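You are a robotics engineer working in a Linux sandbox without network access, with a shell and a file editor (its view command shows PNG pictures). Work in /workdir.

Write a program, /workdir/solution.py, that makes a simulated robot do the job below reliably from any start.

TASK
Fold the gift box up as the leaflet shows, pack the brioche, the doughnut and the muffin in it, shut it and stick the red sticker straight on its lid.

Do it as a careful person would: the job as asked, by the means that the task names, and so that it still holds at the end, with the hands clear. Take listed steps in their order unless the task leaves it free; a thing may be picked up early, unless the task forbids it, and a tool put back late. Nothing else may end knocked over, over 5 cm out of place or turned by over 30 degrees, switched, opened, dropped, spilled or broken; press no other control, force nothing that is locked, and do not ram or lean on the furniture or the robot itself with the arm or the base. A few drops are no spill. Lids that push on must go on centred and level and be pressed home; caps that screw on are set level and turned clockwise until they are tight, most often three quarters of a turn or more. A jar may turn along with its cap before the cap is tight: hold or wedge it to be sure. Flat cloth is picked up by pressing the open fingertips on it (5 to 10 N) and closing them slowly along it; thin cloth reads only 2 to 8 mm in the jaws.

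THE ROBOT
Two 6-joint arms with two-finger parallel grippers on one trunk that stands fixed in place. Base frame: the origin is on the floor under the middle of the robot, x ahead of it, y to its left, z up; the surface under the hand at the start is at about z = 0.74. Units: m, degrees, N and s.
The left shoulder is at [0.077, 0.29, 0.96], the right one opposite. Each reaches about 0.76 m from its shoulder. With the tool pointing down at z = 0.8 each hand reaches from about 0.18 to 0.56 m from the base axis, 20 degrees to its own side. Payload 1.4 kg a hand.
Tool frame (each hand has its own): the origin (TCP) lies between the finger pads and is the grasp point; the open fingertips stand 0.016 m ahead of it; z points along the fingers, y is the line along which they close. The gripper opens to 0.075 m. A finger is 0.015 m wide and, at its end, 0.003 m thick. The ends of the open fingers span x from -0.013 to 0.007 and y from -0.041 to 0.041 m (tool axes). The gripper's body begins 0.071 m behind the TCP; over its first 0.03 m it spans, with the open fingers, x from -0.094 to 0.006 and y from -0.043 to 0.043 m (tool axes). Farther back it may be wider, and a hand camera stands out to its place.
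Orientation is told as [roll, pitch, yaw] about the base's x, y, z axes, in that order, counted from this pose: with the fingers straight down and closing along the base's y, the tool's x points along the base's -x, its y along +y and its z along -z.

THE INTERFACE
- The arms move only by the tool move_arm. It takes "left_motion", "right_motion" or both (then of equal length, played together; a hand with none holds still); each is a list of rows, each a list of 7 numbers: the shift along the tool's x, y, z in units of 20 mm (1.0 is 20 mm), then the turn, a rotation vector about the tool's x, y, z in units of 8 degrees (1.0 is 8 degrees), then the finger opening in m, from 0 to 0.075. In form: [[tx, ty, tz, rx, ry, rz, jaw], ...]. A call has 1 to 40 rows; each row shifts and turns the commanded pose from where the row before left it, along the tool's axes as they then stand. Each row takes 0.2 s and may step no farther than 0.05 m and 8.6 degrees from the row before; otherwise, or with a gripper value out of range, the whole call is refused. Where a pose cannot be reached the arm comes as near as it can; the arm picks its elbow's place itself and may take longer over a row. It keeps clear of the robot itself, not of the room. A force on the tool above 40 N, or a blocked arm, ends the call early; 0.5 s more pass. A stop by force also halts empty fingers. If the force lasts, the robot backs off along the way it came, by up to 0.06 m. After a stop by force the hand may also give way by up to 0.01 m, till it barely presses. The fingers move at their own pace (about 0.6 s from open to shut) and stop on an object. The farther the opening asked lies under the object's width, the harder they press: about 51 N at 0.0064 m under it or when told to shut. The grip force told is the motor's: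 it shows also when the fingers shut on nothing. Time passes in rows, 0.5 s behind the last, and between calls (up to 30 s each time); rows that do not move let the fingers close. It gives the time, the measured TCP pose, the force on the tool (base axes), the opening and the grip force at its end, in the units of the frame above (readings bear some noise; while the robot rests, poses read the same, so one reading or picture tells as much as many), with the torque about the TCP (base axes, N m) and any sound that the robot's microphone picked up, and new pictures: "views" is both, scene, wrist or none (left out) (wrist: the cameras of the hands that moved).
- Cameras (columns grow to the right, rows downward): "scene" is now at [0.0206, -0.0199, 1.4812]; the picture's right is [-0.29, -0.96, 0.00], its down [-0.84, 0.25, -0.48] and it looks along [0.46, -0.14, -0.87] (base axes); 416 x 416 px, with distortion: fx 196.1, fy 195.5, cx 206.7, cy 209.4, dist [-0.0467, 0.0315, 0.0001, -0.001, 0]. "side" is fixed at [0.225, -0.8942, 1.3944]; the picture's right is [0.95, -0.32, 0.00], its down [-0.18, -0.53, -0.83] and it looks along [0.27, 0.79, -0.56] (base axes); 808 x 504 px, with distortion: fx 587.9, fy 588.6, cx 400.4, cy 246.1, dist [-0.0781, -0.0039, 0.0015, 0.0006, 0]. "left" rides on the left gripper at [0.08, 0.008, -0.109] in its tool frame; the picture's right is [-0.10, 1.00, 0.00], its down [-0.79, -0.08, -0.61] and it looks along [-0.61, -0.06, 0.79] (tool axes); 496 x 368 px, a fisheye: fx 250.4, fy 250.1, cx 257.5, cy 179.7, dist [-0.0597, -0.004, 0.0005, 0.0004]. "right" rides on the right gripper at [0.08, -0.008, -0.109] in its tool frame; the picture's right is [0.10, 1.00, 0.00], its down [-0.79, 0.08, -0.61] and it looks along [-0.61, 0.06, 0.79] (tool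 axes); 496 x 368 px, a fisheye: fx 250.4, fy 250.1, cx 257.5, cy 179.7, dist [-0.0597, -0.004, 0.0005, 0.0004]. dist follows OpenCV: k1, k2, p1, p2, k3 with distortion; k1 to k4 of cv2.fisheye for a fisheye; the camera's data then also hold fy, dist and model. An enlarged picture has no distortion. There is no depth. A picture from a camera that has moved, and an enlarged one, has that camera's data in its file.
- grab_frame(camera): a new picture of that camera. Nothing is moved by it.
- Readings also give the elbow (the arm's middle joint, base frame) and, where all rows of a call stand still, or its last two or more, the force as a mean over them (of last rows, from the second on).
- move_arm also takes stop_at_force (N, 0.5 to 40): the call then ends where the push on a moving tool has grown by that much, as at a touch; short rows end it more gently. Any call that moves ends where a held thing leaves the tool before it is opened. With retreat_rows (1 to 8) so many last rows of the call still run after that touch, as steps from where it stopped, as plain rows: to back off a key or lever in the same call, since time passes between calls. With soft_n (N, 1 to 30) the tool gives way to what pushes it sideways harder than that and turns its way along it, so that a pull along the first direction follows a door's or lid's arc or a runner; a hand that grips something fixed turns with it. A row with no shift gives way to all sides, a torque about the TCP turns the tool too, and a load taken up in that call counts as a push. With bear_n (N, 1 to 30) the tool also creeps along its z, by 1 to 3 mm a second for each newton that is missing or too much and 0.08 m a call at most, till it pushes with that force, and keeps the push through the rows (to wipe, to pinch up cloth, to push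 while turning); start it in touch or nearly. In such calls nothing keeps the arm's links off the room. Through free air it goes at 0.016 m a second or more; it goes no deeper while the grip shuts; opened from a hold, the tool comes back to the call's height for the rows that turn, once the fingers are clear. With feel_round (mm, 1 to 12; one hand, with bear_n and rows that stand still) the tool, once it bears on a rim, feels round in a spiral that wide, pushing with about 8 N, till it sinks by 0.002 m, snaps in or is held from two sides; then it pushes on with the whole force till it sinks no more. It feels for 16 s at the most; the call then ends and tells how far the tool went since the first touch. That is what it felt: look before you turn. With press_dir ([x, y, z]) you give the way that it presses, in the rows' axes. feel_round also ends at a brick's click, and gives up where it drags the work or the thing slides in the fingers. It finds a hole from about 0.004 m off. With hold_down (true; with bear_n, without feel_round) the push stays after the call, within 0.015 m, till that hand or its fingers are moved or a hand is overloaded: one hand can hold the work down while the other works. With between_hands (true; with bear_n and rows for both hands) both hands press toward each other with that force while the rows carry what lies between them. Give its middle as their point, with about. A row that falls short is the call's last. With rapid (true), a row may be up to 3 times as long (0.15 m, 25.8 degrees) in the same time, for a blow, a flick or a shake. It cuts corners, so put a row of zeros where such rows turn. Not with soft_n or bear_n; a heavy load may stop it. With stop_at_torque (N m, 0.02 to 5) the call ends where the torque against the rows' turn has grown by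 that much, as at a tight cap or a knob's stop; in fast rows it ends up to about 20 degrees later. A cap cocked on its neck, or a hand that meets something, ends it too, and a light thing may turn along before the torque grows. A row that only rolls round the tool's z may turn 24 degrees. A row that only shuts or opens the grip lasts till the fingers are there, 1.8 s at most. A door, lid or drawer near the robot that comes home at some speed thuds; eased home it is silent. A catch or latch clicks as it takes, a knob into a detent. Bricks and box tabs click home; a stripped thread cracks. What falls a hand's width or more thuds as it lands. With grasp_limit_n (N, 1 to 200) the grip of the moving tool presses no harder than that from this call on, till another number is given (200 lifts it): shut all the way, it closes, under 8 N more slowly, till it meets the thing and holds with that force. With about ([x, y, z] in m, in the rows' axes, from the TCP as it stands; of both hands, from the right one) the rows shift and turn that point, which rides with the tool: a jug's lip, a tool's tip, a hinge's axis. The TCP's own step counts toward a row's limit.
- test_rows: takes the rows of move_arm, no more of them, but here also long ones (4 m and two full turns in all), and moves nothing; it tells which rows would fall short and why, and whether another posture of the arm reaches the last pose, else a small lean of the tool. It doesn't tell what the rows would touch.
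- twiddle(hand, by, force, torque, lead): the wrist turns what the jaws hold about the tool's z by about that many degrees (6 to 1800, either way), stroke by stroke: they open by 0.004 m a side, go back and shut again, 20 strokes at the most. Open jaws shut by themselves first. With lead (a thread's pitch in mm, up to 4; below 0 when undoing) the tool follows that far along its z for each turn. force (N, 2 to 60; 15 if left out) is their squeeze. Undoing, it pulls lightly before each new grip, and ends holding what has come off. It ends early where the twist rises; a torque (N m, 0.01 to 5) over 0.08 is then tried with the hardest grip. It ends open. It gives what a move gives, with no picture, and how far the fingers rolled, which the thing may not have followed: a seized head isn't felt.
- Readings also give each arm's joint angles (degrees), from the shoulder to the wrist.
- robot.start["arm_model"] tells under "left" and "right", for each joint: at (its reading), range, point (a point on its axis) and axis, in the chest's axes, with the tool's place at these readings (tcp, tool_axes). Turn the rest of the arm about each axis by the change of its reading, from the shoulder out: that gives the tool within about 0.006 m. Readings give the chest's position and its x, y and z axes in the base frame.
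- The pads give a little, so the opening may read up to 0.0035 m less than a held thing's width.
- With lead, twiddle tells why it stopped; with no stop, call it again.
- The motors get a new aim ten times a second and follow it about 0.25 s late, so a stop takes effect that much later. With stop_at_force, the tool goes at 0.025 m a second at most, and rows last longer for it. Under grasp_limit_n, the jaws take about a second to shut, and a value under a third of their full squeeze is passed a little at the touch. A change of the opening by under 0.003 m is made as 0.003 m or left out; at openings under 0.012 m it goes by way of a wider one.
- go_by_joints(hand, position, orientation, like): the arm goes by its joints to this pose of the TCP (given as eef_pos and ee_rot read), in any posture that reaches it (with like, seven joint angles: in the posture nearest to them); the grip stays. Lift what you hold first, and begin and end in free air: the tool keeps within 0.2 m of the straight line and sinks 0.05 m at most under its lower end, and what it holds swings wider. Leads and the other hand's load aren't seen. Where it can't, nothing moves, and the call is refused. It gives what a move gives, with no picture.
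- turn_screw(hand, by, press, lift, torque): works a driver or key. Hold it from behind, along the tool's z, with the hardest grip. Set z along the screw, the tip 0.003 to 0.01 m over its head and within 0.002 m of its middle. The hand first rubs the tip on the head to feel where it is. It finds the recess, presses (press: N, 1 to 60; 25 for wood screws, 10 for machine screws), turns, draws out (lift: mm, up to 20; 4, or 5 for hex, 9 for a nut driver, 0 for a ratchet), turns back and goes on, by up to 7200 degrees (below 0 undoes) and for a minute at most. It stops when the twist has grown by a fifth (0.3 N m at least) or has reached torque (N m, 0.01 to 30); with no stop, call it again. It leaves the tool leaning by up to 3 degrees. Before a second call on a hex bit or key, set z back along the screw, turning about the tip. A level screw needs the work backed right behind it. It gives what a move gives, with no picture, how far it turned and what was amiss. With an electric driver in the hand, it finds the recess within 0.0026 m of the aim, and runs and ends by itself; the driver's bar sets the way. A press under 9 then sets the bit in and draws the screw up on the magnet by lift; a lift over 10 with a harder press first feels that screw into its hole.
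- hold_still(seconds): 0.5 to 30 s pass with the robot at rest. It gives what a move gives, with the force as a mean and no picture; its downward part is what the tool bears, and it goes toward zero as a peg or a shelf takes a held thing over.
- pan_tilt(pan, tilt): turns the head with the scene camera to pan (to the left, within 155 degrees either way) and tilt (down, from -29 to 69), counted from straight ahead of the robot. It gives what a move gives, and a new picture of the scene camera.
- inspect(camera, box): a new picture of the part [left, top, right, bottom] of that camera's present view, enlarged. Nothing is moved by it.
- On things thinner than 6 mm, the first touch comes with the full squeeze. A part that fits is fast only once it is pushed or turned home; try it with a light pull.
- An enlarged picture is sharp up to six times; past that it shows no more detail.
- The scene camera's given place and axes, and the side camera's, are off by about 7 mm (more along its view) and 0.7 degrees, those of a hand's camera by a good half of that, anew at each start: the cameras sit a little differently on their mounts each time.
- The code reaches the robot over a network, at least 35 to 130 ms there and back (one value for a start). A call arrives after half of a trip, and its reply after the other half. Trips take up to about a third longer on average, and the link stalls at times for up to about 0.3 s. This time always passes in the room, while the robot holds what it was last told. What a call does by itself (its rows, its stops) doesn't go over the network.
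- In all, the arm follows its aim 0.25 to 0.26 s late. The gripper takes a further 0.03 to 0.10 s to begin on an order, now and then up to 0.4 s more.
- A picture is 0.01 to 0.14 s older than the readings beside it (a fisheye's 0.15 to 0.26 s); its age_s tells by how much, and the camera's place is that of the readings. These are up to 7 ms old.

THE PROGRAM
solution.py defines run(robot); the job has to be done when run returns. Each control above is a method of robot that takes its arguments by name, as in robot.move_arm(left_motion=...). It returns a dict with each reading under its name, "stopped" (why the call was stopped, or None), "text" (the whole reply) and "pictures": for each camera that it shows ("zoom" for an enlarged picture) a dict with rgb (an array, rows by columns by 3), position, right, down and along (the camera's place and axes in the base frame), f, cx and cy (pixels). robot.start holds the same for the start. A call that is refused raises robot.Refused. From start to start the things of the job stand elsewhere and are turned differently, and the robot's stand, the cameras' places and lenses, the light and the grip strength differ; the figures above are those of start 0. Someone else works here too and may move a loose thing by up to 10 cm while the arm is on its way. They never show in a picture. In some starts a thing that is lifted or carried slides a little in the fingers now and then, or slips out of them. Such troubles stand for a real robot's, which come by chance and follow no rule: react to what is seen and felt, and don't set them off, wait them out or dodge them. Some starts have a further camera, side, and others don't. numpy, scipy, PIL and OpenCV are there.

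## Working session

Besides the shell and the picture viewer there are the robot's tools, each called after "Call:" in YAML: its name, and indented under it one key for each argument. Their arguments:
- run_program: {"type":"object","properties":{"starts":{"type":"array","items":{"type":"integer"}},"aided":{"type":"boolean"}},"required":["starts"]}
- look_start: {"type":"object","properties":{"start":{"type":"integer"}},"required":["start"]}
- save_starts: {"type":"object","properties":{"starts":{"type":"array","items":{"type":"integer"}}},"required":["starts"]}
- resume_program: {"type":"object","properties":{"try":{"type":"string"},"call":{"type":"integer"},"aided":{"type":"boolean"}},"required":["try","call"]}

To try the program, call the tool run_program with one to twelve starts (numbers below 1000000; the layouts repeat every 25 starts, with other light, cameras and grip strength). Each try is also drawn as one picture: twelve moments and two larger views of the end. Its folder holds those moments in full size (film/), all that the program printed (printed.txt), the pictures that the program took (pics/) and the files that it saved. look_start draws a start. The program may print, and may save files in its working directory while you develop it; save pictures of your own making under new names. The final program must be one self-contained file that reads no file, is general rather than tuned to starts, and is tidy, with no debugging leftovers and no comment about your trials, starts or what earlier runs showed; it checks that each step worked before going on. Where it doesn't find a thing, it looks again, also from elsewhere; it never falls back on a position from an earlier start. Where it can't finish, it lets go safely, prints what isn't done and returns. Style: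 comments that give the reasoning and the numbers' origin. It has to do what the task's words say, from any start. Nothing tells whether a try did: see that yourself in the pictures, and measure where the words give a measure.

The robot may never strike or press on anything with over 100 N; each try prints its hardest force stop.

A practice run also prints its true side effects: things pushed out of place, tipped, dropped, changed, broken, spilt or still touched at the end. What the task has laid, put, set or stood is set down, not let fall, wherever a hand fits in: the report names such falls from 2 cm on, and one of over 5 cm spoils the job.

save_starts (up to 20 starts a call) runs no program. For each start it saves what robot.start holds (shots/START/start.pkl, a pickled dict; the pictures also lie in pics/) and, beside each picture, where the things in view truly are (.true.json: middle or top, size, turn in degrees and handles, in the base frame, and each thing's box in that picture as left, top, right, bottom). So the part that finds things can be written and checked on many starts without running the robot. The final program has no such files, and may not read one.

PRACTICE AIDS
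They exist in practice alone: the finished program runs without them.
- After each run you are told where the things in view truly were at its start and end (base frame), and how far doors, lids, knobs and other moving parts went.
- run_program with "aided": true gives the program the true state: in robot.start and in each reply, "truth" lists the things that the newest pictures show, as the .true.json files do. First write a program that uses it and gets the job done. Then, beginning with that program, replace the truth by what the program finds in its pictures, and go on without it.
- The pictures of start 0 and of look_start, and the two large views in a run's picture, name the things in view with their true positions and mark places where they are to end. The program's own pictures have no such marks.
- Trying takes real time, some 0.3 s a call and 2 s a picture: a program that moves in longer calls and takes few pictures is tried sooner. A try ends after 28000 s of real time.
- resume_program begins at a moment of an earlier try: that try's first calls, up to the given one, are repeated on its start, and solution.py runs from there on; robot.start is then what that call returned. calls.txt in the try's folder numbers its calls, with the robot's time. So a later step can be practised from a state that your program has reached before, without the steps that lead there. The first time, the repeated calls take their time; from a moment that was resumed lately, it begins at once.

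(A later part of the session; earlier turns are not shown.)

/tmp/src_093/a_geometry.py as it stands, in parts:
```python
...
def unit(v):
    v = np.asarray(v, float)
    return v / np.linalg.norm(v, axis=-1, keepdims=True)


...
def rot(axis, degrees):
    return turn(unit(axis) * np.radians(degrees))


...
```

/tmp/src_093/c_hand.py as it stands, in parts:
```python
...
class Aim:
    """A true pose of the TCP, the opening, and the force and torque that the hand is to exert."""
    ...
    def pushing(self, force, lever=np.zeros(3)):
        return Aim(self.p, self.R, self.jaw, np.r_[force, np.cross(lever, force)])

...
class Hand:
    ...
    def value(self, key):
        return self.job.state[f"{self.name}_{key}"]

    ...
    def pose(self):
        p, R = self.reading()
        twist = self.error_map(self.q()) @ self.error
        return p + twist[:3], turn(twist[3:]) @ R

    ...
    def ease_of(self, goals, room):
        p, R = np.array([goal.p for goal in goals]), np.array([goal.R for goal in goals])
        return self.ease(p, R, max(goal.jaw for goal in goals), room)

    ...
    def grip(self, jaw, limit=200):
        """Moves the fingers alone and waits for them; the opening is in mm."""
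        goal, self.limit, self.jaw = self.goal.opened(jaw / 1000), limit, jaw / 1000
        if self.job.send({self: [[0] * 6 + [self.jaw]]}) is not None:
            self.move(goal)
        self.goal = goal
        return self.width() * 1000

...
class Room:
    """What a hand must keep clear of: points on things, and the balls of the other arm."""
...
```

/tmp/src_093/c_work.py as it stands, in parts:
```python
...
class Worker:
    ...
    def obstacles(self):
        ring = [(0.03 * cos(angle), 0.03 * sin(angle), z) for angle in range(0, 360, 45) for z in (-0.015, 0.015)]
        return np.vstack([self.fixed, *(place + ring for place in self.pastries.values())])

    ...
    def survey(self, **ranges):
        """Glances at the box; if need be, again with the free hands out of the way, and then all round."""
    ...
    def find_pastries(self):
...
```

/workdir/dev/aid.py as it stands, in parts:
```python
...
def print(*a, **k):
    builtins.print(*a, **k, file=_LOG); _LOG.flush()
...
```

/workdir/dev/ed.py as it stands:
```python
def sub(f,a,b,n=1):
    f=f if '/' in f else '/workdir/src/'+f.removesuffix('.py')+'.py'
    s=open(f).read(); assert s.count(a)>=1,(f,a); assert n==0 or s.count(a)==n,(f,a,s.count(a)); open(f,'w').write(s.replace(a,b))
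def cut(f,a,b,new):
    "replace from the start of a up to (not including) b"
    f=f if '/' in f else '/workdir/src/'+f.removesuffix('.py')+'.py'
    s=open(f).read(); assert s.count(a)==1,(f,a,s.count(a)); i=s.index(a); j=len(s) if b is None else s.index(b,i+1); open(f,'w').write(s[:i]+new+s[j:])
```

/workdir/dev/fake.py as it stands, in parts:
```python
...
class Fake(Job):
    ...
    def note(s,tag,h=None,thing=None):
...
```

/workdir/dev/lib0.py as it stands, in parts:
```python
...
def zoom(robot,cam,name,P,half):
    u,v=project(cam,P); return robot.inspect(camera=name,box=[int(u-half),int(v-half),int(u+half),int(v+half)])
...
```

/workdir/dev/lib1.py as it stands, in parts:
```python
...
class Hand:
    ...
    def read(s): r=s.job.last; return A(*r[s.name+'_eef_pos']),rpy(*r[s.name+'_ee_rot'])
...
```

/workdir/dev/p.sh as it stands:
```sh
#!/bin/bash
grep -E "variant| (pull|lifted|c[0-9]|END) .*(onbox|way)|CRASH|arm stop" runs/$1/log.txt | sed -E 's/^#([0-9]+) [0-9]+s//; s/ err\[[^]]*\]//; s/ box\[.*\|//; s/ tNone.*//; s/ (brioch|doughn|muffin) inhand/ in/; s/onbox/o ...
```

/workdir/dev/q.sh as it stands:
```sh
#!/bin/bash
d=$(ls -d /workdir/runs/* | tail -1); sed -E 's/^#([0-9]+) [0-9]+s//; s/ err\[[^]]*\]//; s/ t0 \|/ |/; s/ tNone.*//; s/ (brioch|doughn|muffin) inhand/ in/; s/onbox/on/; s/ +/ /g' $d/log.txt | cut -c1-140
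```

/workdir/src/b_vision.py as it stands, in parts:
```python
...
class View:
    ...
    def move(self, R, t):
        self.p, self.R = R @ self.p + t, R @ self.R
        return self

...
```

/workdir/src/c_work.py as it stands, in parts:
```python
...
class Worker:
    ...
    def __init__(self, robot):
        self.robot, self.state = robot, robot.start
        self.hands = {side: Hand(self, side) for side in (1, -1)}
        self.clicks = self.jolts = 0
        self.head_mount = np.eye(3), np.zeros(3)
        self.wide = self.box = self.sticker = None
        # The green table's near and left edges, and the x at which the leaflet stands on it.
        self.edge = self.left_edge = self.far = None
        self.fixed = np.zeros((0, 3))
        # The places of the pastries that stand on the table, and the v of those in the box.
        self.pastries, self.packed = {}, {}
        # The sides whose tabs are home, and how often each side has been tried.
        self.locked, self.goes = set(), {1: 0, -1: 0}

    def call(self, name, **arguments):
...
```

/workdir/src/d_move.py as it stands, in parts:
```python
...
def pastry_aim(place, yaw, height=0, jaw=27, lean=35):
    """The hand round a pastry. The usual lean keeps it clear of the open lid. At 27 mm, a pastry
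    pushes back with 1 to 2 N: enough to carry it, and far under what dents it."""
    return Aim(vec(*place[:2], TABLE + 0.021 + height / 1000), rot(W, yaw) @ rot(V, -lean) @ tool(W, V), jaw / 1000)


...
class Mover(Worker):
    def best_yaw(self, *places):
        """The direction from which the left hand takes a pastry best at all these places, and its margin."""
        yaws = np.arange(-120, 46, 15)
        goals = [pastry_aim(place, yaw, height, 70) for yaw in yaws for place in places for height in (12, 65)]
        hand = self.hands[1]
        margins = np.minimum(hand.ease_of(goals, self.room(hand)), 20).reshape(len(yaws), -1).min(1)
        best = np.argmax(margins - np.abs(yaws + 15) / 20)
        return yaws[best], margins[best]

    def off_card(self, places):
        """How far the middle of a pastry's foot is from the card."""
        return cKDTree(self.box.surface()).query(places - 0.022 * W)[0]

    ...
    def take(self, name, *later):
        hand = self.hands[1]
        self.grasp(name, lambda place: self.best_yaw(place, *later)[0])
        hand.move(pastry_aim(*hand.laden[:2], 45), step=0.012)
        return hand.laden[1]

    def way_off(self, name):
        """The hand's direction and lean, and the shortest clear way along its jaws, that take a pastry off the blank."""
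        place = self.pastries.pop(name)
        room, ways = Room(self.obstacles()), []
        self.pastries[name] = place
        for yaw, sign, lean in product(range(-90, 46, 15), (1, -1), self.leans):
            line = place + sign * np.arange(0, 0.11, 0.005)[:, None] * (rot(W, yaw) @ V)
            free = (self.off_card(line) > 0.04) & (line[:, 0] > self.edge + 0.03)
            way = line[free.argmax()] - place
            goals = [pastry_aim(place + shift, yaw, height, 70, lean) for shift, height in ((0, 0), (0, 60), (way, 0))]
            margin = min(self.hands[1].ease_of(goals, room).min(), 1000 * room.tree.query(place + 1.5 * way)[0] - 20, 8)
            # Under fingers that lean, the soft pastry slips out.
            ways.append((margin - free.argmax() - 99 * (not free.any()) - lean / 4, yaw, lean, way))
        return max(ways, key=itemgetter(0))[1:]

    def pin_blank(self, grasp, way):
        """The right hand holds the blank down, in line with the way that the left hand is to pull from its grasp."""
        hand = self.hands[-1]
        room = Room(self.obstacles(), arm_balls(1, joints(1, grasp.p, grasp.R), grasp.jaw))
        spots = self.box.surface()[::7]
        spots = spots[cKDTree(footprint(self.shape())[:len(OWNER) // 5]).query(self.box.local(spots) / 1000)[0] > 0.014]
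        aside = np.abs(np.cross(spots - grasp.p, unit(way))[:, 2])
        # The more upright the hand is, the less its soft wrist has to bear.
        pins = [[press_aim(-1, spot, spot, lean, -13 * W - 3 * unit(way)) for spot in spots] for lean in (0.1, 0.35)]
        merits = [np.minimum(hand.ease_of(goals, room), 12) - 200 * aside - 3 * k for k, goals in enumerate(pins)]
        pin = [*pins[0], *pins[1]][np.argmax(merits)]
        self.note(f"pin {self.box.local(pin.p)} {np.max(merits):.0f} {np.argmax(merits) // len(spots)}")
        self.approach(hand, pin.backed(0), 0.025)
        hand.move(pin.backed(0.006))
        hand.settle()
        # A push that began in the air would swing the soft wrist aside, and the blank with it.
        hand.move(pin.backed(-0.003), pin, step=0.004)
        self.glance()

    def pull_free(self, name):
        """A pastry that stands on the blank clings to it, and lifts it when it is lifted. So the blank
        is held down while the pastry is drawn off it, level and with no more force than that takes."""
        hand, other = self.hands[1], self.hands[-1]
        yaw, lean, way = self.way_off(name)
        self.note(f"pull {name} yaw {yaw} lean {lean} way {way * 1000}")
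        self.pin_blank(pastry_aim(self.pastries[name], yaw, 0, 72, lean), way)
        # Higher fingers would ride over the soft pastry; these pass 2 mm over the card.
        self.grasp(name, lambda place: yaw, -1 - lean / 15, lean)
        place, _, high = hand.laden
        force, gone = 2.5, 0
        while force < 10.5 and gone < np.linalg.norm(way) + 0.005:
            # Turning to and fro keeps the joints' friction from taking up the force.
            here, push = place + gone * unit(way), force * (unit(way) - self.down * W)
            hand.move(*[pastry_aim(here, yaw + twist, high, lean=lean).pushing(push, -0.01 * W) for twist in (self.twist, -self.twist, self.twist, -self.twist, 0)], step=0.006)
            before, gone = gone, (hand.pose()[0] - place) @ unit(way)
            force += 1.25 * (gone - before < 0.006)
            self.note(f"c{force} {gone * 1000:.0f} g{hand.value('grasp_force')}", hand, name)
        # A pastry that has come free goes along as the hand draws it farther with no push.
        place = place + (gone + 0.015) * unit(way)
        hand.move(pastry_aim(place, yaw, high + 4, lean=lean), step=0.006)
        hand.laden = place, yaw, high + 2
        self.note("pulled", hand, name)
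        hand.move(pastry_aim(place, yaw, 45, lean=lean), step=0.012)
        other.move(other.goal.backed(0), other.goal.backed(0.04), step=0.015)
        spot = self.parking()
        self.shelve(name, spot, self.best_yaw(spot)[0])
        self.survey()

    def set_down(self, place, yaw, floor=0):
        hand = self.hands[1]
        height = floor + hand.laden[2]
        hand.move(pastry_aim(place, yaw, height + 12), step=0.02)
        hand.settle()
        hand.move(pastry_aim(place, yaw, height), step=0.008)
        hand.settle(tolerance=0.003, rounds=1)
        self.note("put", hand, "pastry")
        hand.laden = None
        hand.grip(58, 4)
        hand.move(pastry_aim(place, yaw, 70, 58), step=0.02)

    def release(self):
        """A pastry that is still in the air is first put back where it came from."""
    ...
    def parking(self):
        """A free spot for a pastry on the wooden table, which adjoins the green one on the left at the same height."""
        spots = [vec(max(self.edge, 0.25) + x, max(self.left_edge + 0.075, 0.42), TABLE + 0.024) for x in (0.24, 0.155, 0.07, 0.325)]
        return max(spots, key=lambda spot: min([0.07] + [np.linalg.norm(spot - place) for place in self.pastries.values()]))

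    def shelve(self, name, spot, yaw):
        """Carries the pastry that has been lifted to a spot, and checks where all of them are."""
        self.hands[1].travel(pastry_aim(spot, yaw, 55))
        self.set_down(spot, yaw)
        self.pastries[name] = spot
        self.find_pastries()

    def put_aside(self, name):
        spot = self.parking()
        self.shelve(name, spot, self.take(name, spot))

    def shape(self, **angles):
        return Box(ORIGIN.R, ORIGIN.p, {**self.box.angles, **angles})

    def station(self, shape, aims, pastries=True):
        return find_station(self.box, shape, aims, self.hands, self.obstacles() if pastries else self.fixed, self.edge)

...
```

Call:
run_program:
  starts: [222,224,247,249,272,274]
  aided: true

```text
start 222: the program ran to its end; ended at 101 s after 67 calls; force stops 0; side effects: none; picture: runs/095_start222/film.png
truly, at the start (base frame, m): gift box middle [0.377, 0.016, 0.741], turned -90.0 degrees; brioche middle [0.395, 0.245, 0.757]; gift box inside top [0.381, 0.016, 0.742], turned -90.0 degrees; doughnut middle [0.486, 0.246, 0.758]; muffin middle [0.575, 0.242, 0.758]; red sticker middle [0.497, -0.392, 0.815], turned -74.0 degrees; gift box left inner wall middle [0.376, 0.22, 0.741], turned to 0.0 degrees (shut 90.0, open 0.0); gift box left wall top middle [0.376, 0.19, 0.741], turned to 0.0 degrees (shut 90.0, open 0.0); gift box left front ear middle [0.298, 0.151, 0.741], turned to -0.0 degrees (shut 90.0, open 0.0); gift box left outer wall middle [0.376, 0.16, 0.741], turned to 0.0 degrees (shut 90.0, open 0.0); gift box left back ear middle [0.455, 0.152, 0.741], turned to 0.0 degrees (shut 90.0, open 0.0); gift box front wall middle [0.297, 0.015, 0.741], turned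 to -0.0 degrees (shut 90.0, open 0.0); gift box left lid wing middle [0.536, 0.145, 0.741], turned to 0.0 degrees (shut 90.0, open 0.0); gift box back wall middle [0.457, 0.016, 0.741], turned to -0.0 degrees (shut 90.0, open 0.0); label feeder middle [0.543, -0.379, 0.777], turned -74.0 degrees; cocoa bun packet middle [0.455, -0.69, 0.819], turned -90.0 degrees
truly, at the end (base frame, m): gift box middle [0.378, 0.019, 0.741], turned -90.0 degrees; brioche middle [0.567, 0.424, 0.754]; gift box inside top [0.382, 0.019, 0.742], turned -90.0 degrees; doughnut middle [0.486, 0.246, 0.758]; muffin middle [0.575, 0.242, 0.758]; red sticker middle [0.497, -0.392, 0.815], turned -74.0 degrees; gift box left inner wall middle [0.377, 0.223, 0.741], turned to -0.2 degrees (shut 90.0, open 0.0); gift box left wall top middle [0.377, 0.193, 0.741], turned to -0.2 degrees (shut 90.0, open 0.0); label feeder middle [0.543, -0.379, 0.777], turned -74.0 degrees; gift box left front ear middle [0.299, 0.155, 0.741], turned to 0.2 degrees (shut 90.0, open 0.0); gift box left outer wall middle [0.377, 0.163, 0.741], turned to 0.2 degrees (shut 90.0, open 0.0); gift box right inner wall middle [0.378, -0.185, 0.741], turned to 0.1 degrees (shut 90.0, open 0.0); cocoa bun packet middle [0.455, -0.69, 0.819], turned -90.0 degrees; gift box right wall top middle [0.378, -0.155, 0.741], turned to 0.1 degrees (shut 90.0, open 0.0); gift box left back ear middle [0.456, 0.155, 0.741], turned to 0.1 degrees (shut 90.0, open 0.0); green label clip middle [0.36, -0.745, 0.777], turned -90.0 degrees
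truly, parts that move: gift box left inner wall turns from 90 (shut) to 0 (open) degrees: 0 at the start, -2 to 0.7 on the way, -0.2 at the end; gift box left wall top turns from 90 (shut) to 0 (open) degrees: 0 at the start, -1.5 to 0.2 on the way, -0.2 at the end; gift box left front ear turns from 90 (shut) to 0 (open) degrees: -0 at the start, -0 to 0.2 on the way, 0.2 at the end; gift box left outer wall turns from 90 (shut) to 0 (open) degrees: 0 at the start, 0 to 1.9 on the way, 0.2 at the end; gift box left back ear turns from 90 (shut) to 0 (open) degrees: 0 at the start, 0 to 0.1 on the way, 0.1 at the end; gift box front wall turns from 90 (shut) to 0 (open) degrees: -0 at the start, -0 to 0.1 on the way, 0.1 at the end; gift box left lid wing turns from 90 (shut) to 0 (open) degrees: 0 at the start, 0 to 0.1 on the way, 0.1 at the end; gift box back wall turns from 90 (shut) to 0 (open) degrees: -0 at the start, -0 to -0 on the way, 0 at the end

start 224: the program ran to its end; ended at 159 s after 99 calls; force stops 0; side effects: none; picture: runs/095_start224/film.png
truly, at the start (base frame, m): gift box middle [0.465, -0.012, 0.741], turned -96.0 degrees; brioche middle [0.445, 0.195, 0.757]; gift box inside top [0.469, -0.013, 0.742], turned -96.0 degrees; doughnut middle [0.536, 0.196, 0.758]; muffin middle [0.625, 0.192, 0.758]; red sticker middle [0.569, -0.365, 0.815], turned -104.0 degrees; gift box left front ear middle [0.4, 0.131, 0.741], turned to -0.0 degrees (shut 90.0, open 0.0); gift box left inner wall middle [0.485, 0.191, 0.741], turned to 0.0 degrees (shut 90.0, open 0.0); gift box left wall top middle [0.482, 0.161, 0.741], turned to 0.0 degrees (shut 90.0, open 0.0); gift box left outer wall middle [0.479, 0.131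, 0.741], turned to 0.0 degrees (shut 90.0, open 0.0); gift box left back ear middle [0.556, 0.116, 0.741], turned to 0.0 degrees (shut 90.0, open 0.0); gift box front wall middle [0.386, -0.005, 0.741], turned to 0.0 degrees (shut 90.0, open 0.0); gift box left lid wing middle [0.637, 0.1, 0.741], turned to 0.0 degrees (shut 90.0, open 0.0); gift box back wall middle [0.545, -0.02, 0.741], turned to -0.0 degrees (shut 90.0, open 0.0); gift box right inner wall middle [0.445, -0.216, 0.741], turned to 0.0 degrees (shut 90.0, open 0.0); gift box right wall top middle [0.448, -0.186, 0.741], turned to 0.0 degrees (shut 90.0, open 0.0)
truly, at the end (base frame, m): gift box middle [0.468, -0.011, 0.741], turned -93.0 degrees; brioche middle [0.608, 0.414, 0.755]; gift box inside top [0.472, -0.011, 0.742], turned -93.0 degrees; doughnut middle [0.593, 0.252, 0.757]; muffin middle [0.625, 0.192, 0.758]; red sticker middle [0.569, -0.365, 0.815], turned -104.0 degrees; gift box right inner wall middle [0.458, -0.215, 0.741], turned to -0.0 degrees (shut 90.0, open 0.0); gift box left inner wall middle [0.478, 0.193, 0.741], turned to 0.1 degrees (shut 90.0, open 0.0); gift box right wall top middle [0.459, -0.185, 0.741], turned to -0.0 degrees (shut 90.0, open 0.0); gift box right front ear middle [0.383, -0.143, 0.741], turned to 0.0 degrees (shut 90.0, open 0.0); gift box left front ear middle [0.397, 0.129, 0.741], turned to 0.0 degrees (shut 90.0, open 0.0); gift box left wall top middle [0.477, 0.163, 0.741], turned to -0.1 degrees (shut 90.0, open 0.0); label feeder middle [0.615, -0.377, 0.777], turned -104.0 degrees; gift box right outer wall middle [0.461, -0.155, 0.741], turned to 0.0 degrees (shut 90.0, open 0.0); gift box left outer wall middle [0.475, 0.133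, 0.741], turned to 0.0 degrees (shut 90.0, open 0.0); cocoa bun packet middle [0.505, -0.74, 0.819], turned -90.0 degrees
truly, parts that move: gift box left front ear turns from 90 (shut) to 0 (open) degrees: -0 at the start, -0 to -0 on the way, 0 at the end; gift box left inner wall turns from 90 (shut) to 0 (open) degrees: 0 at the start, -0.7 to 0.2 on the way, 0.1 at the end; gift box left wall top turns from 90 (shut) to 0 (open) degrees: 0 at the start, -0.5 to 0.2 on the way, -0.1 at the end; gift box left outer wall turns from 90 (shut) to 0 (open) degrees: 0 at the start, 0 to 0.9 on the way, 0 at the end; gift box left back ear turns from 90 (shut) to 0 (open) degrees: 0 at the start, 0 to 0 on the way, 0 at the end; gift box front wall turns from 90 (shut) to 0 (open) degrees: 0 at the start, 0 to 0 on the way, 0 at the end; gift box left lid wing turns from 90 (shut) to 0 (open) degrees: 0 at the start, 0 to 0 on the way, 0 at the end; gift box back wall turns from 90 (shut) to 0 (open) degrees: -0 at the start, -0.1 to -0 on the way, -0 at the end

start 247: the program ran to its end; ended at 178 s after 127 calls; force stops 0; side effects: none; picture: runs/095_start247/film.png
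truly, at the start (base frame, m): gift box middle [0.377, 0.016, 0.741], turned -90.0 degrees; brioche middle [0.395, 0.245, 0.757]; gift box inside top [0.381, 0.016, 0.742], turned -90.0 degrees; doughnut middle [0.486, 0.246, 0.758]; muffin middle [0.575, 0.242, 0.758]; red sticker middle [0.497, -0.392, 0.815], turned -74.0 degrees; gift box left front ear middle [0.298, 0.151, 0.741], turned to -0.0 degrees (shut 90.0, open 0.0); gift box left outer wall middle [0.376, 0.16, 0.741], turned to 0.0 degrees (shut 90.0, open 0.0); gift box left wall top middle [0.376, 0.19, 0.741], turned to 0.0 degrees (shut 90.0, open 0.0); gift box left inner wall middle [0.376, 0.22, 0.741], turned to 0.0 degrees (shut 90.0, open 0.0); gift box front wall middle [0.297, 0.015, 0.741], turned to -0.0 degrees (shut 90.0, open 0.0); gift box left back ear middle [0.455, 0.152, 0.741], turned to 0.0 degrees (shut 90.0, open 0.0); gift box back wall middle [0.457, 0.016, 0.741], turned to -0.0 degrees (shut 90.0, open 0.0); gift box left lid wing middle [0.536, 0.145, 0.741], turned to 0.0 degrees (shut 90.0, open 0.0); label feeder middle [0.543, -0.379, 0.777], turned -74.0 degrees; cocoa bun packet middle [0.455, -0.69, 0.819], turned -90.0 degrees
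truly, at the end (base frame, m): gift box middle [0.454, 0.189, 0.741], turned -111.0 degrees; brioche middle [0.564, 0.411, 0.756]; gift box inside top [0.458, 0.188, 0.742], turned -111.0 degrees; doughnut middle [0.593, 0.371, 0.756]; muffin middle [0.464, 0.429, 0.754]; red sticker middle [0.497, -0.392, 0.815], turned -74.0 degrees; gift box left front ear middle [0.429, 0.344, 0.741], turned to 0.0 degrees (shut 90.0, open 0.0); gift box front wall middle [0.38, 0.218, 0.741], turned to 0.8 degrees (shut 90.0, open 0.0); gift box left outer wall middle [0.505, 0.324, 0.741], turned to -0.0 degrees (shut 90.0, open 0.0); gift box left wall top middle [0.516, 0.352, 0.741], turned to 0.9 degrees (shut 90.0, open 0.0); label feeder middle [0.543, -0.379, 0.777], turned -74.0 degrees; gift box left inner wall middle [0.527, 0.38, 0.742], turned to 1.1 degrees (shut 90.0, open 0.0); cocoa bun packet middle [0.455, -0.69, 0.819], turned -90.0 degrees; gift box left back ear middle [0.576, 0.289, 0.741], turned to 0.6 degrees (shut 90.0, open 0.0); green label clip middle [0.36, -0.745, 0.777], turned -90.0 degrees; gift box right front ear middle [0.333, 0.09, 0.742], turned to 1.0 degrees (shut 90.0, open 0.0)
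truly, parts that move: gift box left front ear turns from 90 (shut) to 0 (open) degrees: -0 at the start, -0 to -0 on the way, 0 at the end; gift box left outer wall turns from 90 (shut) to 0 (open) degrees: 0 at the start, -1.9 to 12 on the way, -0 at the end; gift box left wall top turns from 90 (shut) to 0 (open) degrees: 0 at the start, -3 to 3.4 on the way, 0.9 at the end; gift box left inner wall turns from 90 (shut) to 0 (open) degrees: 0 at the start, -4.7 to 3.2 on the way, 1.1 at the end; gift box front wall turns from 90 (shut) to 0 (open) degrees: -0 at the start, -0.1 to 2.4 on the way, 0.8 at the end; gift box left back ear turns from 90 (shut) to 0 (open) degrees: 0 at the start, 0 to 5.8 on the way, 0.6 at the end; gift box back wall turns from 90 (shut) to 0 (open) degrees: -0 at the start, -0 to -0 on the way, -0 at the end; gift box left lid wing turns from 90 (shut) to 0 (open) degrees: 0 at the start, 0 to 0 on the way, 0 at the end
solution.py:30: RuntimeWarning: invalid value encountered in divide
  return v / np.linalg.norm(v, axis=-1, keepdims=True)

start 249: the program ran to its end; ended at 6 s after 6 calls; force stops 0; side effects: none; picture: runs/095_start249/film.png
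truly, at the start (base frame, m): gift box middle [0.465, -0.012, 0.741], turned -96.0 degrees; brioche middle [0.445, 0.195, 0.757]; gift box inside top [0.469, -0.013, 0.742], turned -96.0 degrees; doughnut middle [0.536, 0.196, 0.758]; muffin middle [0.625, 0.192, 0.758]; red sticker middle [0.569, -0.365, 0.815], turned -104.0 degrees; gift box left front ear middle [0.4, 0.131, 0.741], turned to -0.0 degrees (shut 90.0, open 0.0); cocoa bun packet middle [0.505, -0.74, 0.819], turned -90.0 degrees; gift box left outer wall middle [0.479, 0.131, 0.741], turned to 0.0 degrees (shut 90.0, open 0.0); gift box front wall middle [0.386, -0.005, 0.741], turned to 0.0 degrees (shut 90.0, open 0.0); gift box left wall top middle [0.482, 0.161, 0.741], turned to 0.0 degrees (shut 90.0, open 0.0); gift box left inner wall middle [0.485, 0.191, 0.741], turned to 0.0 degrees (shut 90.0, open 0.0); green label clip middle [0.41, -0.795, 0.777], turned -90.0 degrees; label feeder middle [0.615, -0.377, 0.777], turned -104.0 degrees; gift box right inner wall middle [0.445, -0.215, 0.741], turned to 0.0 degrees (shut 90.0, open 0.0); sugared bun packet middle [0.595, -0.74, 0.819], turned -85.0 degrees
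truly, at the end (base frame, m): gift box middle [0.465, -0.012, 0.741], turned -96.0 degrees; brioche middle [0.445, 0.195, 0.757]; gift box inside top [0.469, -0.013, 0.742], turned -96.0 degrees; doughnut middle [0.536, 0.196, 0.758]; muffin middle [0.625, 0.192, 0.758]; red sticker middle [0.569, -0.365, 0.815], turned -104.0 degrees; gift box right inner wall middle [0.445, -0.215, 0.741], turned to 0.0 degrees (shut 90.0, open 0.0); gift box right wall top middle [0.448, -0.186, 0.741], turned to 0.0 degrees (shut 90.0, open 0.0); gift box right front ear middle [0.374, -0.14, 0.741], turned to -0.0 degrees (shut 90.0, open 0.0); gift box left inner wall middle [0.485, 0.191, 0.741], turned to 0.0 degrees (shut 90.0, open 0.0); gift box left front ear middle [0.4, 0.131, 0.741], turned to -0.0 degrees (shut 90.0, open 0.0); gift box right outer wall middle [0.451, -0.156, 0.741], turned to 0.0 degrees (shut 90.0, open 0.0); label feeder middle [0.615, -0.377, 0.777], turned -104.0 degrees; gift box left wall top middle [0.482, 0.161, 0.741], turned to 0.0 degrees (shut 90.0, open 0.0); gift box left outer wall middle [0.479, 0.131, 0.741], turned to 0.0 degrees (shut 90.0, open 0.0); cocoa bun packet middle [0.505, -0.74, 0.819], turned -90.0 degrees
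truly, parts that move: gift box left front ear turns from 90 (shut) to 0 (open) degrees: -0 at the start, -0 to -0 on the way, -0 at the end; gift box left outer wall turns from 90 (shut) to 0 (open) degrees: 0 at the start, 0 to 0 on the way, 0 at the end; gift box front wall turns from 90 (shut) to 0 (open) degrees: 0 at the start, 0 to 0 on the way, 0 at the end; gift box left wall top turns from 90 (shut) to 0 (open) degrees: 0 at the start, 0 to 0 on the way, 0 at the end; gift box left inner wall turns from 90 (shut) to 0 (open) degrees: 0 at the start, 0 to 0 on the way, 0 at the end; gift box right inner wall turns from 90 (shut) to 0 (open) degrees: 0 at the start, 0 to 0 on the way, 0 at the end; gift box right wall top turns from 90 (shut) to 0 (open) degrees: 0 at the start, 0 to 0 on the way, 0 at the end; gift box right front ear turns from 90 (shut) to 0 (open) degrees: -0 at the start, -0 to -0 on the way, -0 at the end

start 272: the program ran to its end; ended at 111 s after 77 calls; force stops 0; side effects: none; picture: runs/095_start272/film.png
truly, at the start (base frame, m): gift box middle [0.377, 0.016, 0.741], turned -90.0 degrees; brioche middle [0.395, 0.245, 0.757]; gift box inside top [0.381, 0.016, 0.742], turned -90.0 degrees; doughnut middle [0.486, 0.246, 0.758]; muffin middle [0.575, 0.242, 0.758]; red sticker middle [0.497, -0.392, 0.815], turned -74.0 degrees; gift box left inner wall middle [0.376, 0.22, 0.741], turned to 0.0 degrees (shut 90.0, open 0.0); gift box left wall top middle [0.376, 0.19, 0.741], turned to 0.0 degrees (shut 90.0, open 0.0); gift box left front ear middle [0.298, 0.151, 0.741], turned to -0.0 degrees (shut 90.0, open 0.0); gift box left outer wall middle [0.376, 0.16, 0.741], turned to 0.0 degrees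 (shut 90.0, open 0.0); gift box left back ear middle [0.455, 0.152, 0.741], turned to 0.0 degrees (shut 90.0, open 0.0); cocoa bun packet middle [0.455, -0.69, 0.819], turned -90.0 degrees; label feeder middle [0.543, -0.379, 0.777], turned -74.0 degrees; gift box front wall middle [0.297, 0.015, 0.741], turned to -0.0 degrees (shut 90.0, open 0.0); gift box left lid wing middle [0.536, 0.145, 0.741], turned to 0.0 degrees (shut 90.0, open 0.0); green label clip middle [0.36, -0.745, 0.777], turned -90.0 degrees
truly, at the end (base frame, m): gift box middle [0.474, 0.2, 0.762], turned -106.0 degrees; brioche middle [0.559, 0.413, 0.796]; gift box inside top [0.477, 0.198, 0.763], turned -106.0 degrees; doughnut middle [0.529, 0.291, 0.756]; muffin middle [0.573, 0.238, 0.756]; red sticker middle [0.497, -0.392, 0.815], turned -74.0 degrees; gift box left front ear middle [0.437, 0.352, 0.771], turned to -0.0 degrees (shut 90.0, open 0.0); gift box left wall top middle [0.523, 0.366, 0.777], turned to 0.5 degrees (shut 90.0, open 0.0); gift box left inner wall middle [0.532, 0.394, 0.779], turned to 0.7 degrees (shut 90.0, open 0.0); gift box left outer wall middle [0.514, 0.337, 0.775], turned to -3.0 degrees (shut 90.0, open 0.0); gift box front wall middle [0.397, 0.223, 0.757], turned to 0.1 degrees (shut 90.0, open 0.0); label feeder middle [0.543, -0.379, 0.777], turned -74.0 degrees; cocoa bun packet middle [0.455, -0.69, 0.819], turned -90.0 degrees; gift box left back ear middle [0.587, 0.307, 0.78], turned to -0.0 degrees (shut 90.0, open 0.0); green label clip middle [0.36, -0.745, 0.777], turned -90.0 degrees; sugared bun packet middle [0.545, -0.69, 0.819], turned -85.0 degrees
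truly, parts that move: gift box left inner wall turns from 90 (shut) to 0 (open) degrees: 0 at the start, -5.5 to 0.8 on the way, 0.7 at the end; gift box left wall top turns from 90 (shut) to 0 (open) degrees: 0 at the start, -5.2 to 0.6 on the way, 0.5 at the end; gift box left front ear turns from 90 (shut) to 0 (open) degrees: -0 at the start, -0 to -0 on the way, -0 at the end; gift box left outer wall turns from 90 (shut) to 0 (open) degrees: 0 at the start, -10 to 1 on the way, -3 at the end; gift box left back ear turns from 90 (shut) to 0 (open) degrees: 0 at the start, 0 to 0 on the way, -0 at the end; gift box front wall turns from 90 (shut) to 0 (open) degrees: -0 at the start, -0.1 to 0.2 on the way, 0.1 at the end; gift box left lid wing turns from 90 (shut) to 0 (open) degrees: 0 at the start, 0 to 0 on the way, -0 at the end; gift box right inner wall turns from 90 (shut) to 0 (open) degrees: 0 at the start, 0 to 1.5 on the way, 1.2 at the end

start 274: the program ran to its end; ended at 244 s after 159 calls; force stops 0; side effects: none; picture: runs/095_start274/film.png
truly, at the start (base frame, m): gift box middle [0.465, -0.012, 0.741], turned -96.0 degrees; brioche middle [0.445, 0.195, 0.757]; gift box inside top [0.469, -0.013, 0.742], turned -96.0 degrees; doughnut middle [0.536, 0.196, 0.758]; muffin middle [0.625, 0.192, 0.758]; red sticker middle [0.569, -0.365, 0.815], turned -104.0 degrees; gift box left front ear middle [0.4, 0.131, 0.741], turned to -0.0 degrees (shut 90.0, open 0.0); gift box left outer wall middle [0.479, 0.131, 0.741], turned to 0.0 degrees (shut 90.0, open 0.0); gift box left wall top middle [0.482, 0.161, 0.741], turned to 0.0 degrees (shut 90.0, open 0.0); gift box front wall middle [0.386, -0.005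, 0.741], turned to 0.0 degrees (shut 90.0, open 0.0); gift box left inner wall middle [0.485, 0.191, 0.741], turned to 0.0 degrees (shut 90.0, open 0.0); gift box right inner wall middle [0.445, -0.216, 0.741], turned to 0.0 degrees (shut 90.0, open 0.0); gift box right wall top middle [0.448, -0.186, 0.741], turned to 0.0 degrees (shut 90.0, open 0.0); gift box left back ear middle [0.556, 0.116, 0.741], turned to 0.0 degrees (shut 90.0, open 0.0); gift box right front ear middle [0.374, -0.14, 0.741], turned to -0.0 degrees (shut 90.0, open 0.0); label feeder middle [0.615, -0.377, 0.777], turned -104.0 degrees
truly, at the end (base frame, m): gift box middle [0.46, -0.02, 0.741], turned -88.0 degrees; brioche middle [0.352, 0.183, 0.755]; gift box inside top [0.464, -0.02, 0.742], turned -88.0 degrees; doughnut middle [0.606, 0.242, 0.756]; muffin middle [0.625, 0.192, 0.758]; red sticker middle [0.569, -0.365, 0.815], turned -104.0 degrees; gift box right inner wall middle [0.466, -0.224, 0.741], turned to 0.0 degrees (shut 90.0, open 0.0); gift box left inner wall middle [0.455, 0.184, 0.741], turned to 0.1 degrees (shut 90.0, open 0.0); gift box right front ear middle [0.386, -0.158, 0.741], turned to 0.0 degrees (shut 90.0, open 0.0); gift box right wall top middle [0.465, -0.195, 0.741], turned to -0.0 degrees (shut 90.0, open 0.0); gift box left wall top middle [0.456, 0.154, 0.741], turned to -0.1 degrees (shut 90.0, open 0.0); gift box left front ear middle [0.378, 0.114, 0.741], turned to 0.1 degrees (shut 90.0, open 0.0); gift box right outer wall middle [0.464, -0.164, 0.741], turned to 0.0 degrees (shut 90.0, open 0.0); label feeder middle [0.615, -0.377, 0.777], turned -104.0 degrees; gift box left outer wall middle [0.457, 0.124, 0.741], turned to 0.2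 degrees (shut 90.0, open 0.0); cocoa bun packet middle [0.505, -0.74, 0.819], turned -90.0 degrees
truly, parts that move: gift box left front ear turns from 90 (shut) to 0 (open) degrees: -0 at the start, -0 to 0.1 on the way, 0.1 at the end; gift box left outer wall turns from 90 (shut) to 0 (open) degrees: 0 at the start, 0 to 1 on the way, 0.2 at the end; gift box left wall top turns from 90 (shut) to 0 (open) degrees: 0 at the start, -0.9 to 0.2 on the way, -0.1 at the end; gift box front wall turns from 90 (shut) to 0 (open) degrees: 0 at the start, -0.1 to 0 on the way, 0 at the end; gift box left inner wall turns from 90 (shut) to 0 (open) degrees: 0 at the start, -1.2 to 0.6 on the way, 0.1 at the end; gift box right inner wall turns from 90 (shut) to 0 (open) degrees: 0 at the start, 0 to 0 on the way, 0 at the end; gift box right wall top turns from 90 (shut) to 0 (open) degrees: 0 at the start, 0 to 0 on the way, -0 at the end; gift box left back ear turns from 90 (shut) to 0 (open) degrees: 0 at the start, 0 to 0 on the way, 0 at the end
```

```bash
cd /workdir; cat runs/095_start249/log.txt | cut -c1-200; for s in 222 224 247 272 274; do echo "-- $s"; grep -E "variant|pull |pin |taken| c[0-9]|pulled|put|CRASH|!!" runs/095_start$s/log.txt | sed -E 's/^#([0-9]+) [0-9]+s//; s/ err\[[^]]*\]//; s/ w=[0-9.]+//; s/ t0 \|/|/; s/ tNone.*//; s/ (brioch|doughn|muffin) inhand/ in/; s/onbox/on/; s/ +/ /g; s/ box\[[-01 ]*\] -?[01]\|//; s/; the commanded.*//' | cut -c1-100; done
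```

```text
CRASH _quantile:4866 < _quantile_ureduce_func:4744 < _ureduce:3914 < _quantile_unchecked:4569 < percentile:4292 < map_table:614 < get_bearings:1368 < experiment:2689 IndexError: index -1 is out of bou
== END #6 5s real 6s 
-- 222
variant 1
variant on ['brioche']
 pull brioche yaw -15 lean 5 way [11.6 43.5 0. ] 
 pin [-23. 83.3 16.7] 12 0 
 taken brioche -15 -1.3333333333333333 F[0 0 1] in[4 -2 1] on[17 223 19]
 c3.75 6 g0.7 F[-1 0 2] in[4 -6 1] on[18 227 19]
 c3.75 12 g1.0 F[-1 -2 1] in[3 -7 0] on[19 232 19]
 c5.0 16 g0.2 F[-1 -3 2] in[3 -8 -1] on[20 235 18]
 c6.25 19 g1.8 F[-1 -3 2] in[4 -9 -2] on[22 236 17]
 c6.25 26 g2.0 F[-2 -3 2] in[3 -8 -2] on[22 243 16]
 c7.5 28 g3.6 F[-1 -4 2] box[0 2 1] -1| in[3 -7 -2] on[23 245 16]
 c7.5 35 g3.4 F[-2 -4 2] box[1 3 1] -1| in[4 -9 -3] on[24 249 15]
#52 !! ['stopped in row 4 (left hand): the held thing left the tool
 c7.5 70 g0.5 F[0 0 0] box[1 3 1] -1| in[6 -5 -3] on[38 286 16]
 pulled F[-2 -1 0] box[1 3 1] -1| in[6 -6 -4] on[42 301 21]
 put F[0 0 1] box[1 3 1] -1| in[8 -9 -4] on[179 405 20]
variant on []
-- 224
variant 1
variant on ['doughnut', 'brioche']
 pull doughnut yaw -45 lean 5 way [38.9 38.9 0. ] 
 pin [-89. 47.5 17.7] 12 0 
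#43 !! ['stopped in row 1 (left hand): the held thing left the tool
 taken doughnut -45 -1.3333333333333333 F[-1 0 3] in[0 0 0] on[42 211 20]
 c2.5 9 g1.5 F[-3 0 1] in[-1 -1 -1] on[47 217 20]
 c3.75 15 g1.5 F[-2 -1 1] in[-1 -2 -1] on[49 221 20]
 c5.0 20 g2.3 F[1 -2 2] in[-2 -2 -1] on[52 224 20]
 c5.0 50 g0.7 F[-2 2 0] in[0 1 -1] on[73 250 19]
 c5.0 84 g1.0 F[1 -1 -1] in[-1 -1 -1] on[94 273 21]
variant trouble the left hand cannot reach
variant on ['brioche']
 pull brioche yaw -90 lean 5 way [-50. 0. 0.] 
 pin [-85.2 68.5 16.8] -16 1 
 taken brioche -90 -1.3333333333333333 F[0 0 2] in[0 1 -2] on[-41 203 18]
 c3.75 5 g1.3 F[3 0 0] in[4 2 -2] on[-45 205 18]
 c3.75 12 g1.5 F[2 0 2] in[5 1 -1] on[-51 204 18]
 c5.0 16 g2.4 F[4 0 2] in[7 2 -2] on[-54 203 17]
 c5.0 39 g1.9 F[1 0 3] box[3 3 1] 2| in[5 1 -3] on[-73 205 15]
 c5.0 63 g2.0 F[1 0 3] box[3 3 1] 2| in[4 2 -3] on[-98 205 15]
 pulled F[1 0 -1] box[3 3 1] 2| in[2 3 -3] on[-118 202 16]
 put F[-1 -1 1] box[3 3 1] 2| in[1 -4 -5] on[109 435 19]
variant on []
-- 247
variant 2
variant on ['brioche']
 pull brioche yaw -15 lean -5 way [11.6 43.5 0. ] 
 pin [-71.2 -90.4 15.3] 12 0 
 taken brioche -15 -0.6666666666666667 F[0 -1 0] in[3 -2 1] on[17 224 20]
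 c3.75 5 g1.3 F[0 -1 1] in[3 -4 0] on[19 228 19]
 c3.75 12 g1.0 F[-1 -2 0] in[3 -6 -1] on[21 232 19]
 c5.0 16 g1.9 F[-1 -3 0] in[2 -7 -1] on[21 235 18]
 c6.25 18 g2.7 F[-2 -4 0] in[1 -8 -2] on[21 237 18]
 c7.5 20 g3.5 F[-2 -5 0] in[1 -8 -2] on[22 239 18]
 c8.75 22 g3.1 F[-2 -6 1] in[1 -8 -3] on[22 240 18]
 c10.0 27 g3.7 F[-2 -7 3] in[1 -8 -5] on[23 245 15]
 c11.25 32 g5.0 F[-5 -9 3] box[1 4 1] -0| in[1 -8 -5] on[23 246 16]
#56 !! ['stopped in row 4 (left hand): the held thing left the tool
 pulled F[-2 -5 -1] box[0 4 1] -0| in[2 -8 -7] on[24 247 18]
 put F[0 1 1] box[83 190 1] -20| in[6 -5 -6] on[17 240 16]
variant on ['brioche', 'doughnut', 'muffin']
 pull doughnut yaw -15 lean 25 way [ 9.1 33.8 0. ] 
 pin [ 83.3 -141.5 16. ] -2 1 
 taken doughnut -15 -2.666666666666667 F[1 1 2] in[-38 42 -5] on[69 179 16]
 c2.5 17 g1.2 F[3 2 4] in[-37 32 -3] on[69 179 16]
 c2.5 27 g0.8 F[3 1 4] in[-39 23 -2] on[68 180 16]
 c2.5 34 g1.3 F[-3 -3 3] in[-42 19 0] on[66 182 17]
 c2.5 41 g1.6 F[3 1 3] in[-45 15 -1] on[64 185 17]
 pulled F[1 0 2] in[-44 14 0] on[64 184 17]
 put F[0 0 2] box[0 3 1] -0| in[2 0 -5] on[-76 196 16]
variant on ['brioche', 'muffin']
 pull muffin yaw -90 lean 10 way [0. 0. 0.] 
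 pin [-34.5 -78.5 16.7] nan 0 
variant trouble the right hand cannot reach
variant on ['brioche', 'muffin']
 pull muffin yaw -90 lean 10 way [0. 0. 0.] 
 pin [-34.5 -78.5 16.7] nan 0 
variant trouble the right hand cannot reach
-- 272
variant 0
variant on ['brioche']
 pull brioche yaw -15 lean 5 way [11.6 43.5 0. ] 
 pin [ -77.3 -132.3 15.1] 12 0 
 taken brioche -15 -1.3333333333333333 F[0 -1 0] in[0 -1 0] on[17 224 19]
 c3.75 6 g1.7 F[0 -1 0] in[0 -4 0] on[19 228 19]
 c3.75 13 g1.4 F[-1 -2 0] in[-2 -6 0] on[20 233 19]
 c5.0 17 g1.8 F[-2 -3 1] box[0 0 2] 0 t1 | in[-2 -6 -1] on[21 236 19]
 c6.25 19 g2.5 F[-1 -4 0] in[-2 -7 -2] on[22 238 19]
 c7.5 21 g2.8 F[-1 -5 1] box[0 0 2] 0| in[-1 -7 -3] on[23 239 18]
 c8.75 24 g4.0 F[-3 -5 2] box[0 0 2] 0 t1 | in[-1 -8 -5] on[24 241 17]
 c10.0 26 g3.9 F[-4 -7 2] box[0 0 3] 0 t1 | in[0 -9 -7] on[24 243 16]
 c11.25 29 g5.0 F[-4 -9 4] box[0 0 3] 0 t1 | in[0 -10 -9] on[25 245 14]
 pulled F[-1 -4 0] box[0 0 3] 0 t1 | in[0 -8 -9] on[24 243 15]
 put F[-1 0 1] box[104 188 39] -12 t3 | in[6 -5 -9] on[20 232 14]
variant trouble the head camera does not find the box
CRASH survey:1284 < experiment:2701 <run_path>.Trouble: the head camera does not find the box
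-- 274
variant 2
variant on ['doughnut', 'brioche']
 pull doughnut yaw -45 lean 10 way [35.4 35.4 0. ] 
 pin [-89. 47.5 17. ] 12 0 
#44 !! ['stopped in row 1 (left hand): the held thing left the tool
 taken doughnut -45 -1.6666666666666665 F[0 0 1] in[1 0 1] on[49 212 21]
 c2.5 9 g1.9 F[-3 0 1] in[0 -2 0] on[52 216 21]
 c3.75 12 g1.4 F[1 -1 0] in[-1 -2 -1] on[54 219 20]
 c5.0 16 g1.8 F[-3 -3 0] in[-2 -3 0] on[56 221 21]
 c6.25 18 g3.3 F[-3 -2 1] in[-1 -4 -1] on[58 222 20]
 c6.25 40 g0.7 F[0 -1 0] in[-20 1 -7] on[57 238 15]
 c6.25 81 g0.0 F[-2 1 0] in[-48 -42 -7] on[56 227 17]
 pulled F[0 -1 0] in[-66 -53 -15] on[56 227 17]
 put F[1 1 1] in[-50 -199 -3] on[56 227 17]
variant on ['doughnut', 'brioche']
 pull doughnut yaw -60 lean 10 way [34.6 20. 0. ] 
 pin [-88.9 89.4 17. ] 6 0 
 taken doughnut -60 -1.6666666666666665 F[0 0 0] in[2 0 -3] on[53 223 17]
#84 !! ['stopped in row 7 (left hand): the held thing left the tool
 c2.5 18 g1.3 F[-1 0 1] in[2 1 -3] on[68 233 17]
 c2.5 37 g1.4 F[-1 -1 0] in[0 -1 -4] on[82 243 17]
 c2.5 58 g1.4 F[4 0 -1] in[0 -2 -5] on[98 255 18]
 pulled F[1 -1 1] in[-11 -1 -14] on[107 264 16]
variant trouble the left hand cannot reach
variant on ['brioche']
 pull brioche yaw -90 lean -5 way [-50. 0. 0.] 
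 pin [-79.3 50.6 16.2] -20 1 
#122 !! ['stopped in row 1 (left hand): the held thing left the tool
 taken brioche -90 -0.6666666666666667 F[1 0 1] in[0 1 -2] on[-39 204 18]
 c2.5 8 g1.7 F[1 0 0] in[4 1 -1] on[-45 204 19]
 c3.75 12 g1.8 F[0 2 0] in[4 1 -1] on[-49 204 18]
 c5.0 17 g1.6 F[1 1 1] in[6 2 -2] on[-52 203 17]
 c5.0 33 g1.8 F[1 1 1] box[2 3 1] 3| in[5 2 -3] on[-60 205 16]
 c5.0 41 g2.1 F[3 0 2] box[3 6 1] 4| in[6 2 -4] on[-67 203 16]
 c5.0 74 g1.5 F[0 0 1] box[4 7 1] 6| in[4 1 -3] on[-94 211 16]
 pulled F[1 -1 0] box[4 7 1] 6| in[2 3 -4] on[-113 205 19]
#133 !! ['right hand out of reach, approached as far as the arm can: row 6 (row 6: the arm would mee
#134 !! ['right hand out of reach, approached as far as the arm can: row 1 (row 1: the arm would mee
#135 !! ['right hand out of reach, approached as far as the arm can: row 1 (row 1: the arm would mee
#136 !! ['right hand out of reach, approached as far as the arm can: row 1 (row 1: the arm would mee
#137 !! ['right hand out of reach, approached as far as the arm can: row 1 (row 1: the arm would mee
#138 !! ['right hand out of reach, approached as far as the arm can: row 1 (row 1: the arm would mee
#139 !! ['right hand out of reach, approached as far as the arm can: row 1 (row 1: the arm would mee
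variant trouble an arm stopped: right hand out of reach, approached as far as the arm can: row 1 (ro
 put F[0 -1 0] box[4 7 1] 6| in[2 1 -2] on[-111 201 20]
variant on []
```

```bash
cd /workdir && cat > /tmp/e.py <<'EOF'
exec(open('/workdir/dev/ed.py').read())
f='d_move'
cut(f,'    def way_off','    def pin_blank','''    def way_off(self, name):
        """The hand's direction and lean, and the shortest clear way along its jaws, that take a pastry off the blank."""
        place = self.pastries.pop(name)
        room, ways = Room(self.obstacles()), []
        self.pastries[name] = place
        for yaw, sign, lean in product(range(-90, 46, 15), (1, -1), (5, 20, 35)):
            line = place + sign * np.arange(0.02, 0.11, 0.005)[:, None] * (rot(W, yaw) @ V)
            free = np.r_[(self.off_card(line[:-1]) > 0.04) & (line[:-1, 0] > self.edge + 0.04), True]
            way = line[free.argmax()] - place
            goals = [pastry_aim(place + shift, yaw, height, 70, lean) for shift, height in ((0, 0), (0, 60), (1.5 * way, 0))]
            margin = min(self.hands[1].ease_of(goals, room).min(), 1000 * room.tree.query(place + 1.5 * way)[0] - 20, 8)
            # Under fingers that lean, the soft pastry slips out. A way that has failed is less likely to work than a new one.
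            tried = sum(unit(way) @ earlier > 0.95 for earlier in self.pulls.get(name, []))
            ways.append((margin - free.argmax() - lean / 4 - 5 * tried, yaw, lean, way))
        _, yaw, lean, way = max(ways, key=itemgetter(0))
        self.pulls.setdefault(name, []).append(unit(way))
        return yaw, lean, way

''')
cut(f,'''        place, _, high = hand.laden
        force, gone''','''    def set_down''','''        (place, _, high), hand.laden = hand.laden, None
        force, gone = 2.5, 0
        while force < 9 and gone < np.linalg.norm(way) + 0.005:
            # Turning to and fro keeps the joints' friction from taking up the force, and pushing down keeps the fingers low.
            here, push = place + gone * unit(way), force * (unit(way) - 0.4 * W)
            goals = [pastry_aim(here, yaw + twist, high, lean=lean) for twist in (8, -8, 8, -8, 0)]
            hand.move(*[goal.pushing(push, -0.01 * W) for goal in goals], step=0.006)
            before, gone = gone, (hand.pose()[0] - place) @ unit(way)
            force += 1.25 * (gone - before < 0.004)
            self.note(f"c{force} {gone * 1000:.0f} g{hand.value('grasp_force')}", hand, name)
        hand.move(Aim(*hand.pose(), hand.jaw), step=0.006)
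        hand.grip(66, 4)
        self.note("pulled", hand, name)
        self.release()
        self.survey()
        self.find_pastries()

''')
cut(f,'    def shelve','    def shape','''    def put_aside(self, name):
        spot = self.parking()
        yaw = self.take(name, spot)
        self.hands[1].move(pastry_aim(spot, yaw, 45))
        self.set_down(spot, yaw)
        self.pastries[name] = spot
        self.find_pastries()

''')
sub(f,'hand, other = self.hands[1], self.hands[-1]\n        yaw, lean, way','hand = self.hands[1]\n        yaw, lean, way')
sub('c_work','''        self.pastries, self.packed = {}, {}
        # The sides''','''        self.pastries, self.packed = {}, {}
        # The directions in which pastries have been pulled off the blank.
        self.pulls = {}
        # The sides''')
EOF
python3 /tmp/e.py; ls runs/095_start249/pics; python3 - <<'EOF'
import cv2,numpy as np,glob
ims=[]
for f in sorted(glob.glob('/workdir/runs/095_start249/pics/*zoom.png'))[-1:]+sorted(glob.glob('/workdir/runs/095_start274/pics/*zoom.png'))[2:3]:
    im=cv2.imread(f); ims.append(im); print(f,im.shape)
cv2.imwrite('/workdir/dev/m.png',np.hstack(ims))
EOF
```

```text
000_left.json
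000_left.png
000_right.json
000_right.png
000_scene.json
000_scene.png
000_side.json
000_side.png
001_scene.json
001_scene.png
004_zoom.json
004_zoom.png
005_zoom.json
005_zoom.png
006_zoom.json
006_zoom.png
/workdir/runs/095_start249/pics/006_zoom.png (416, 416, 3)
/workdir/runs/095_start274/pics/006_zoom.png (416, 416, 3)
```

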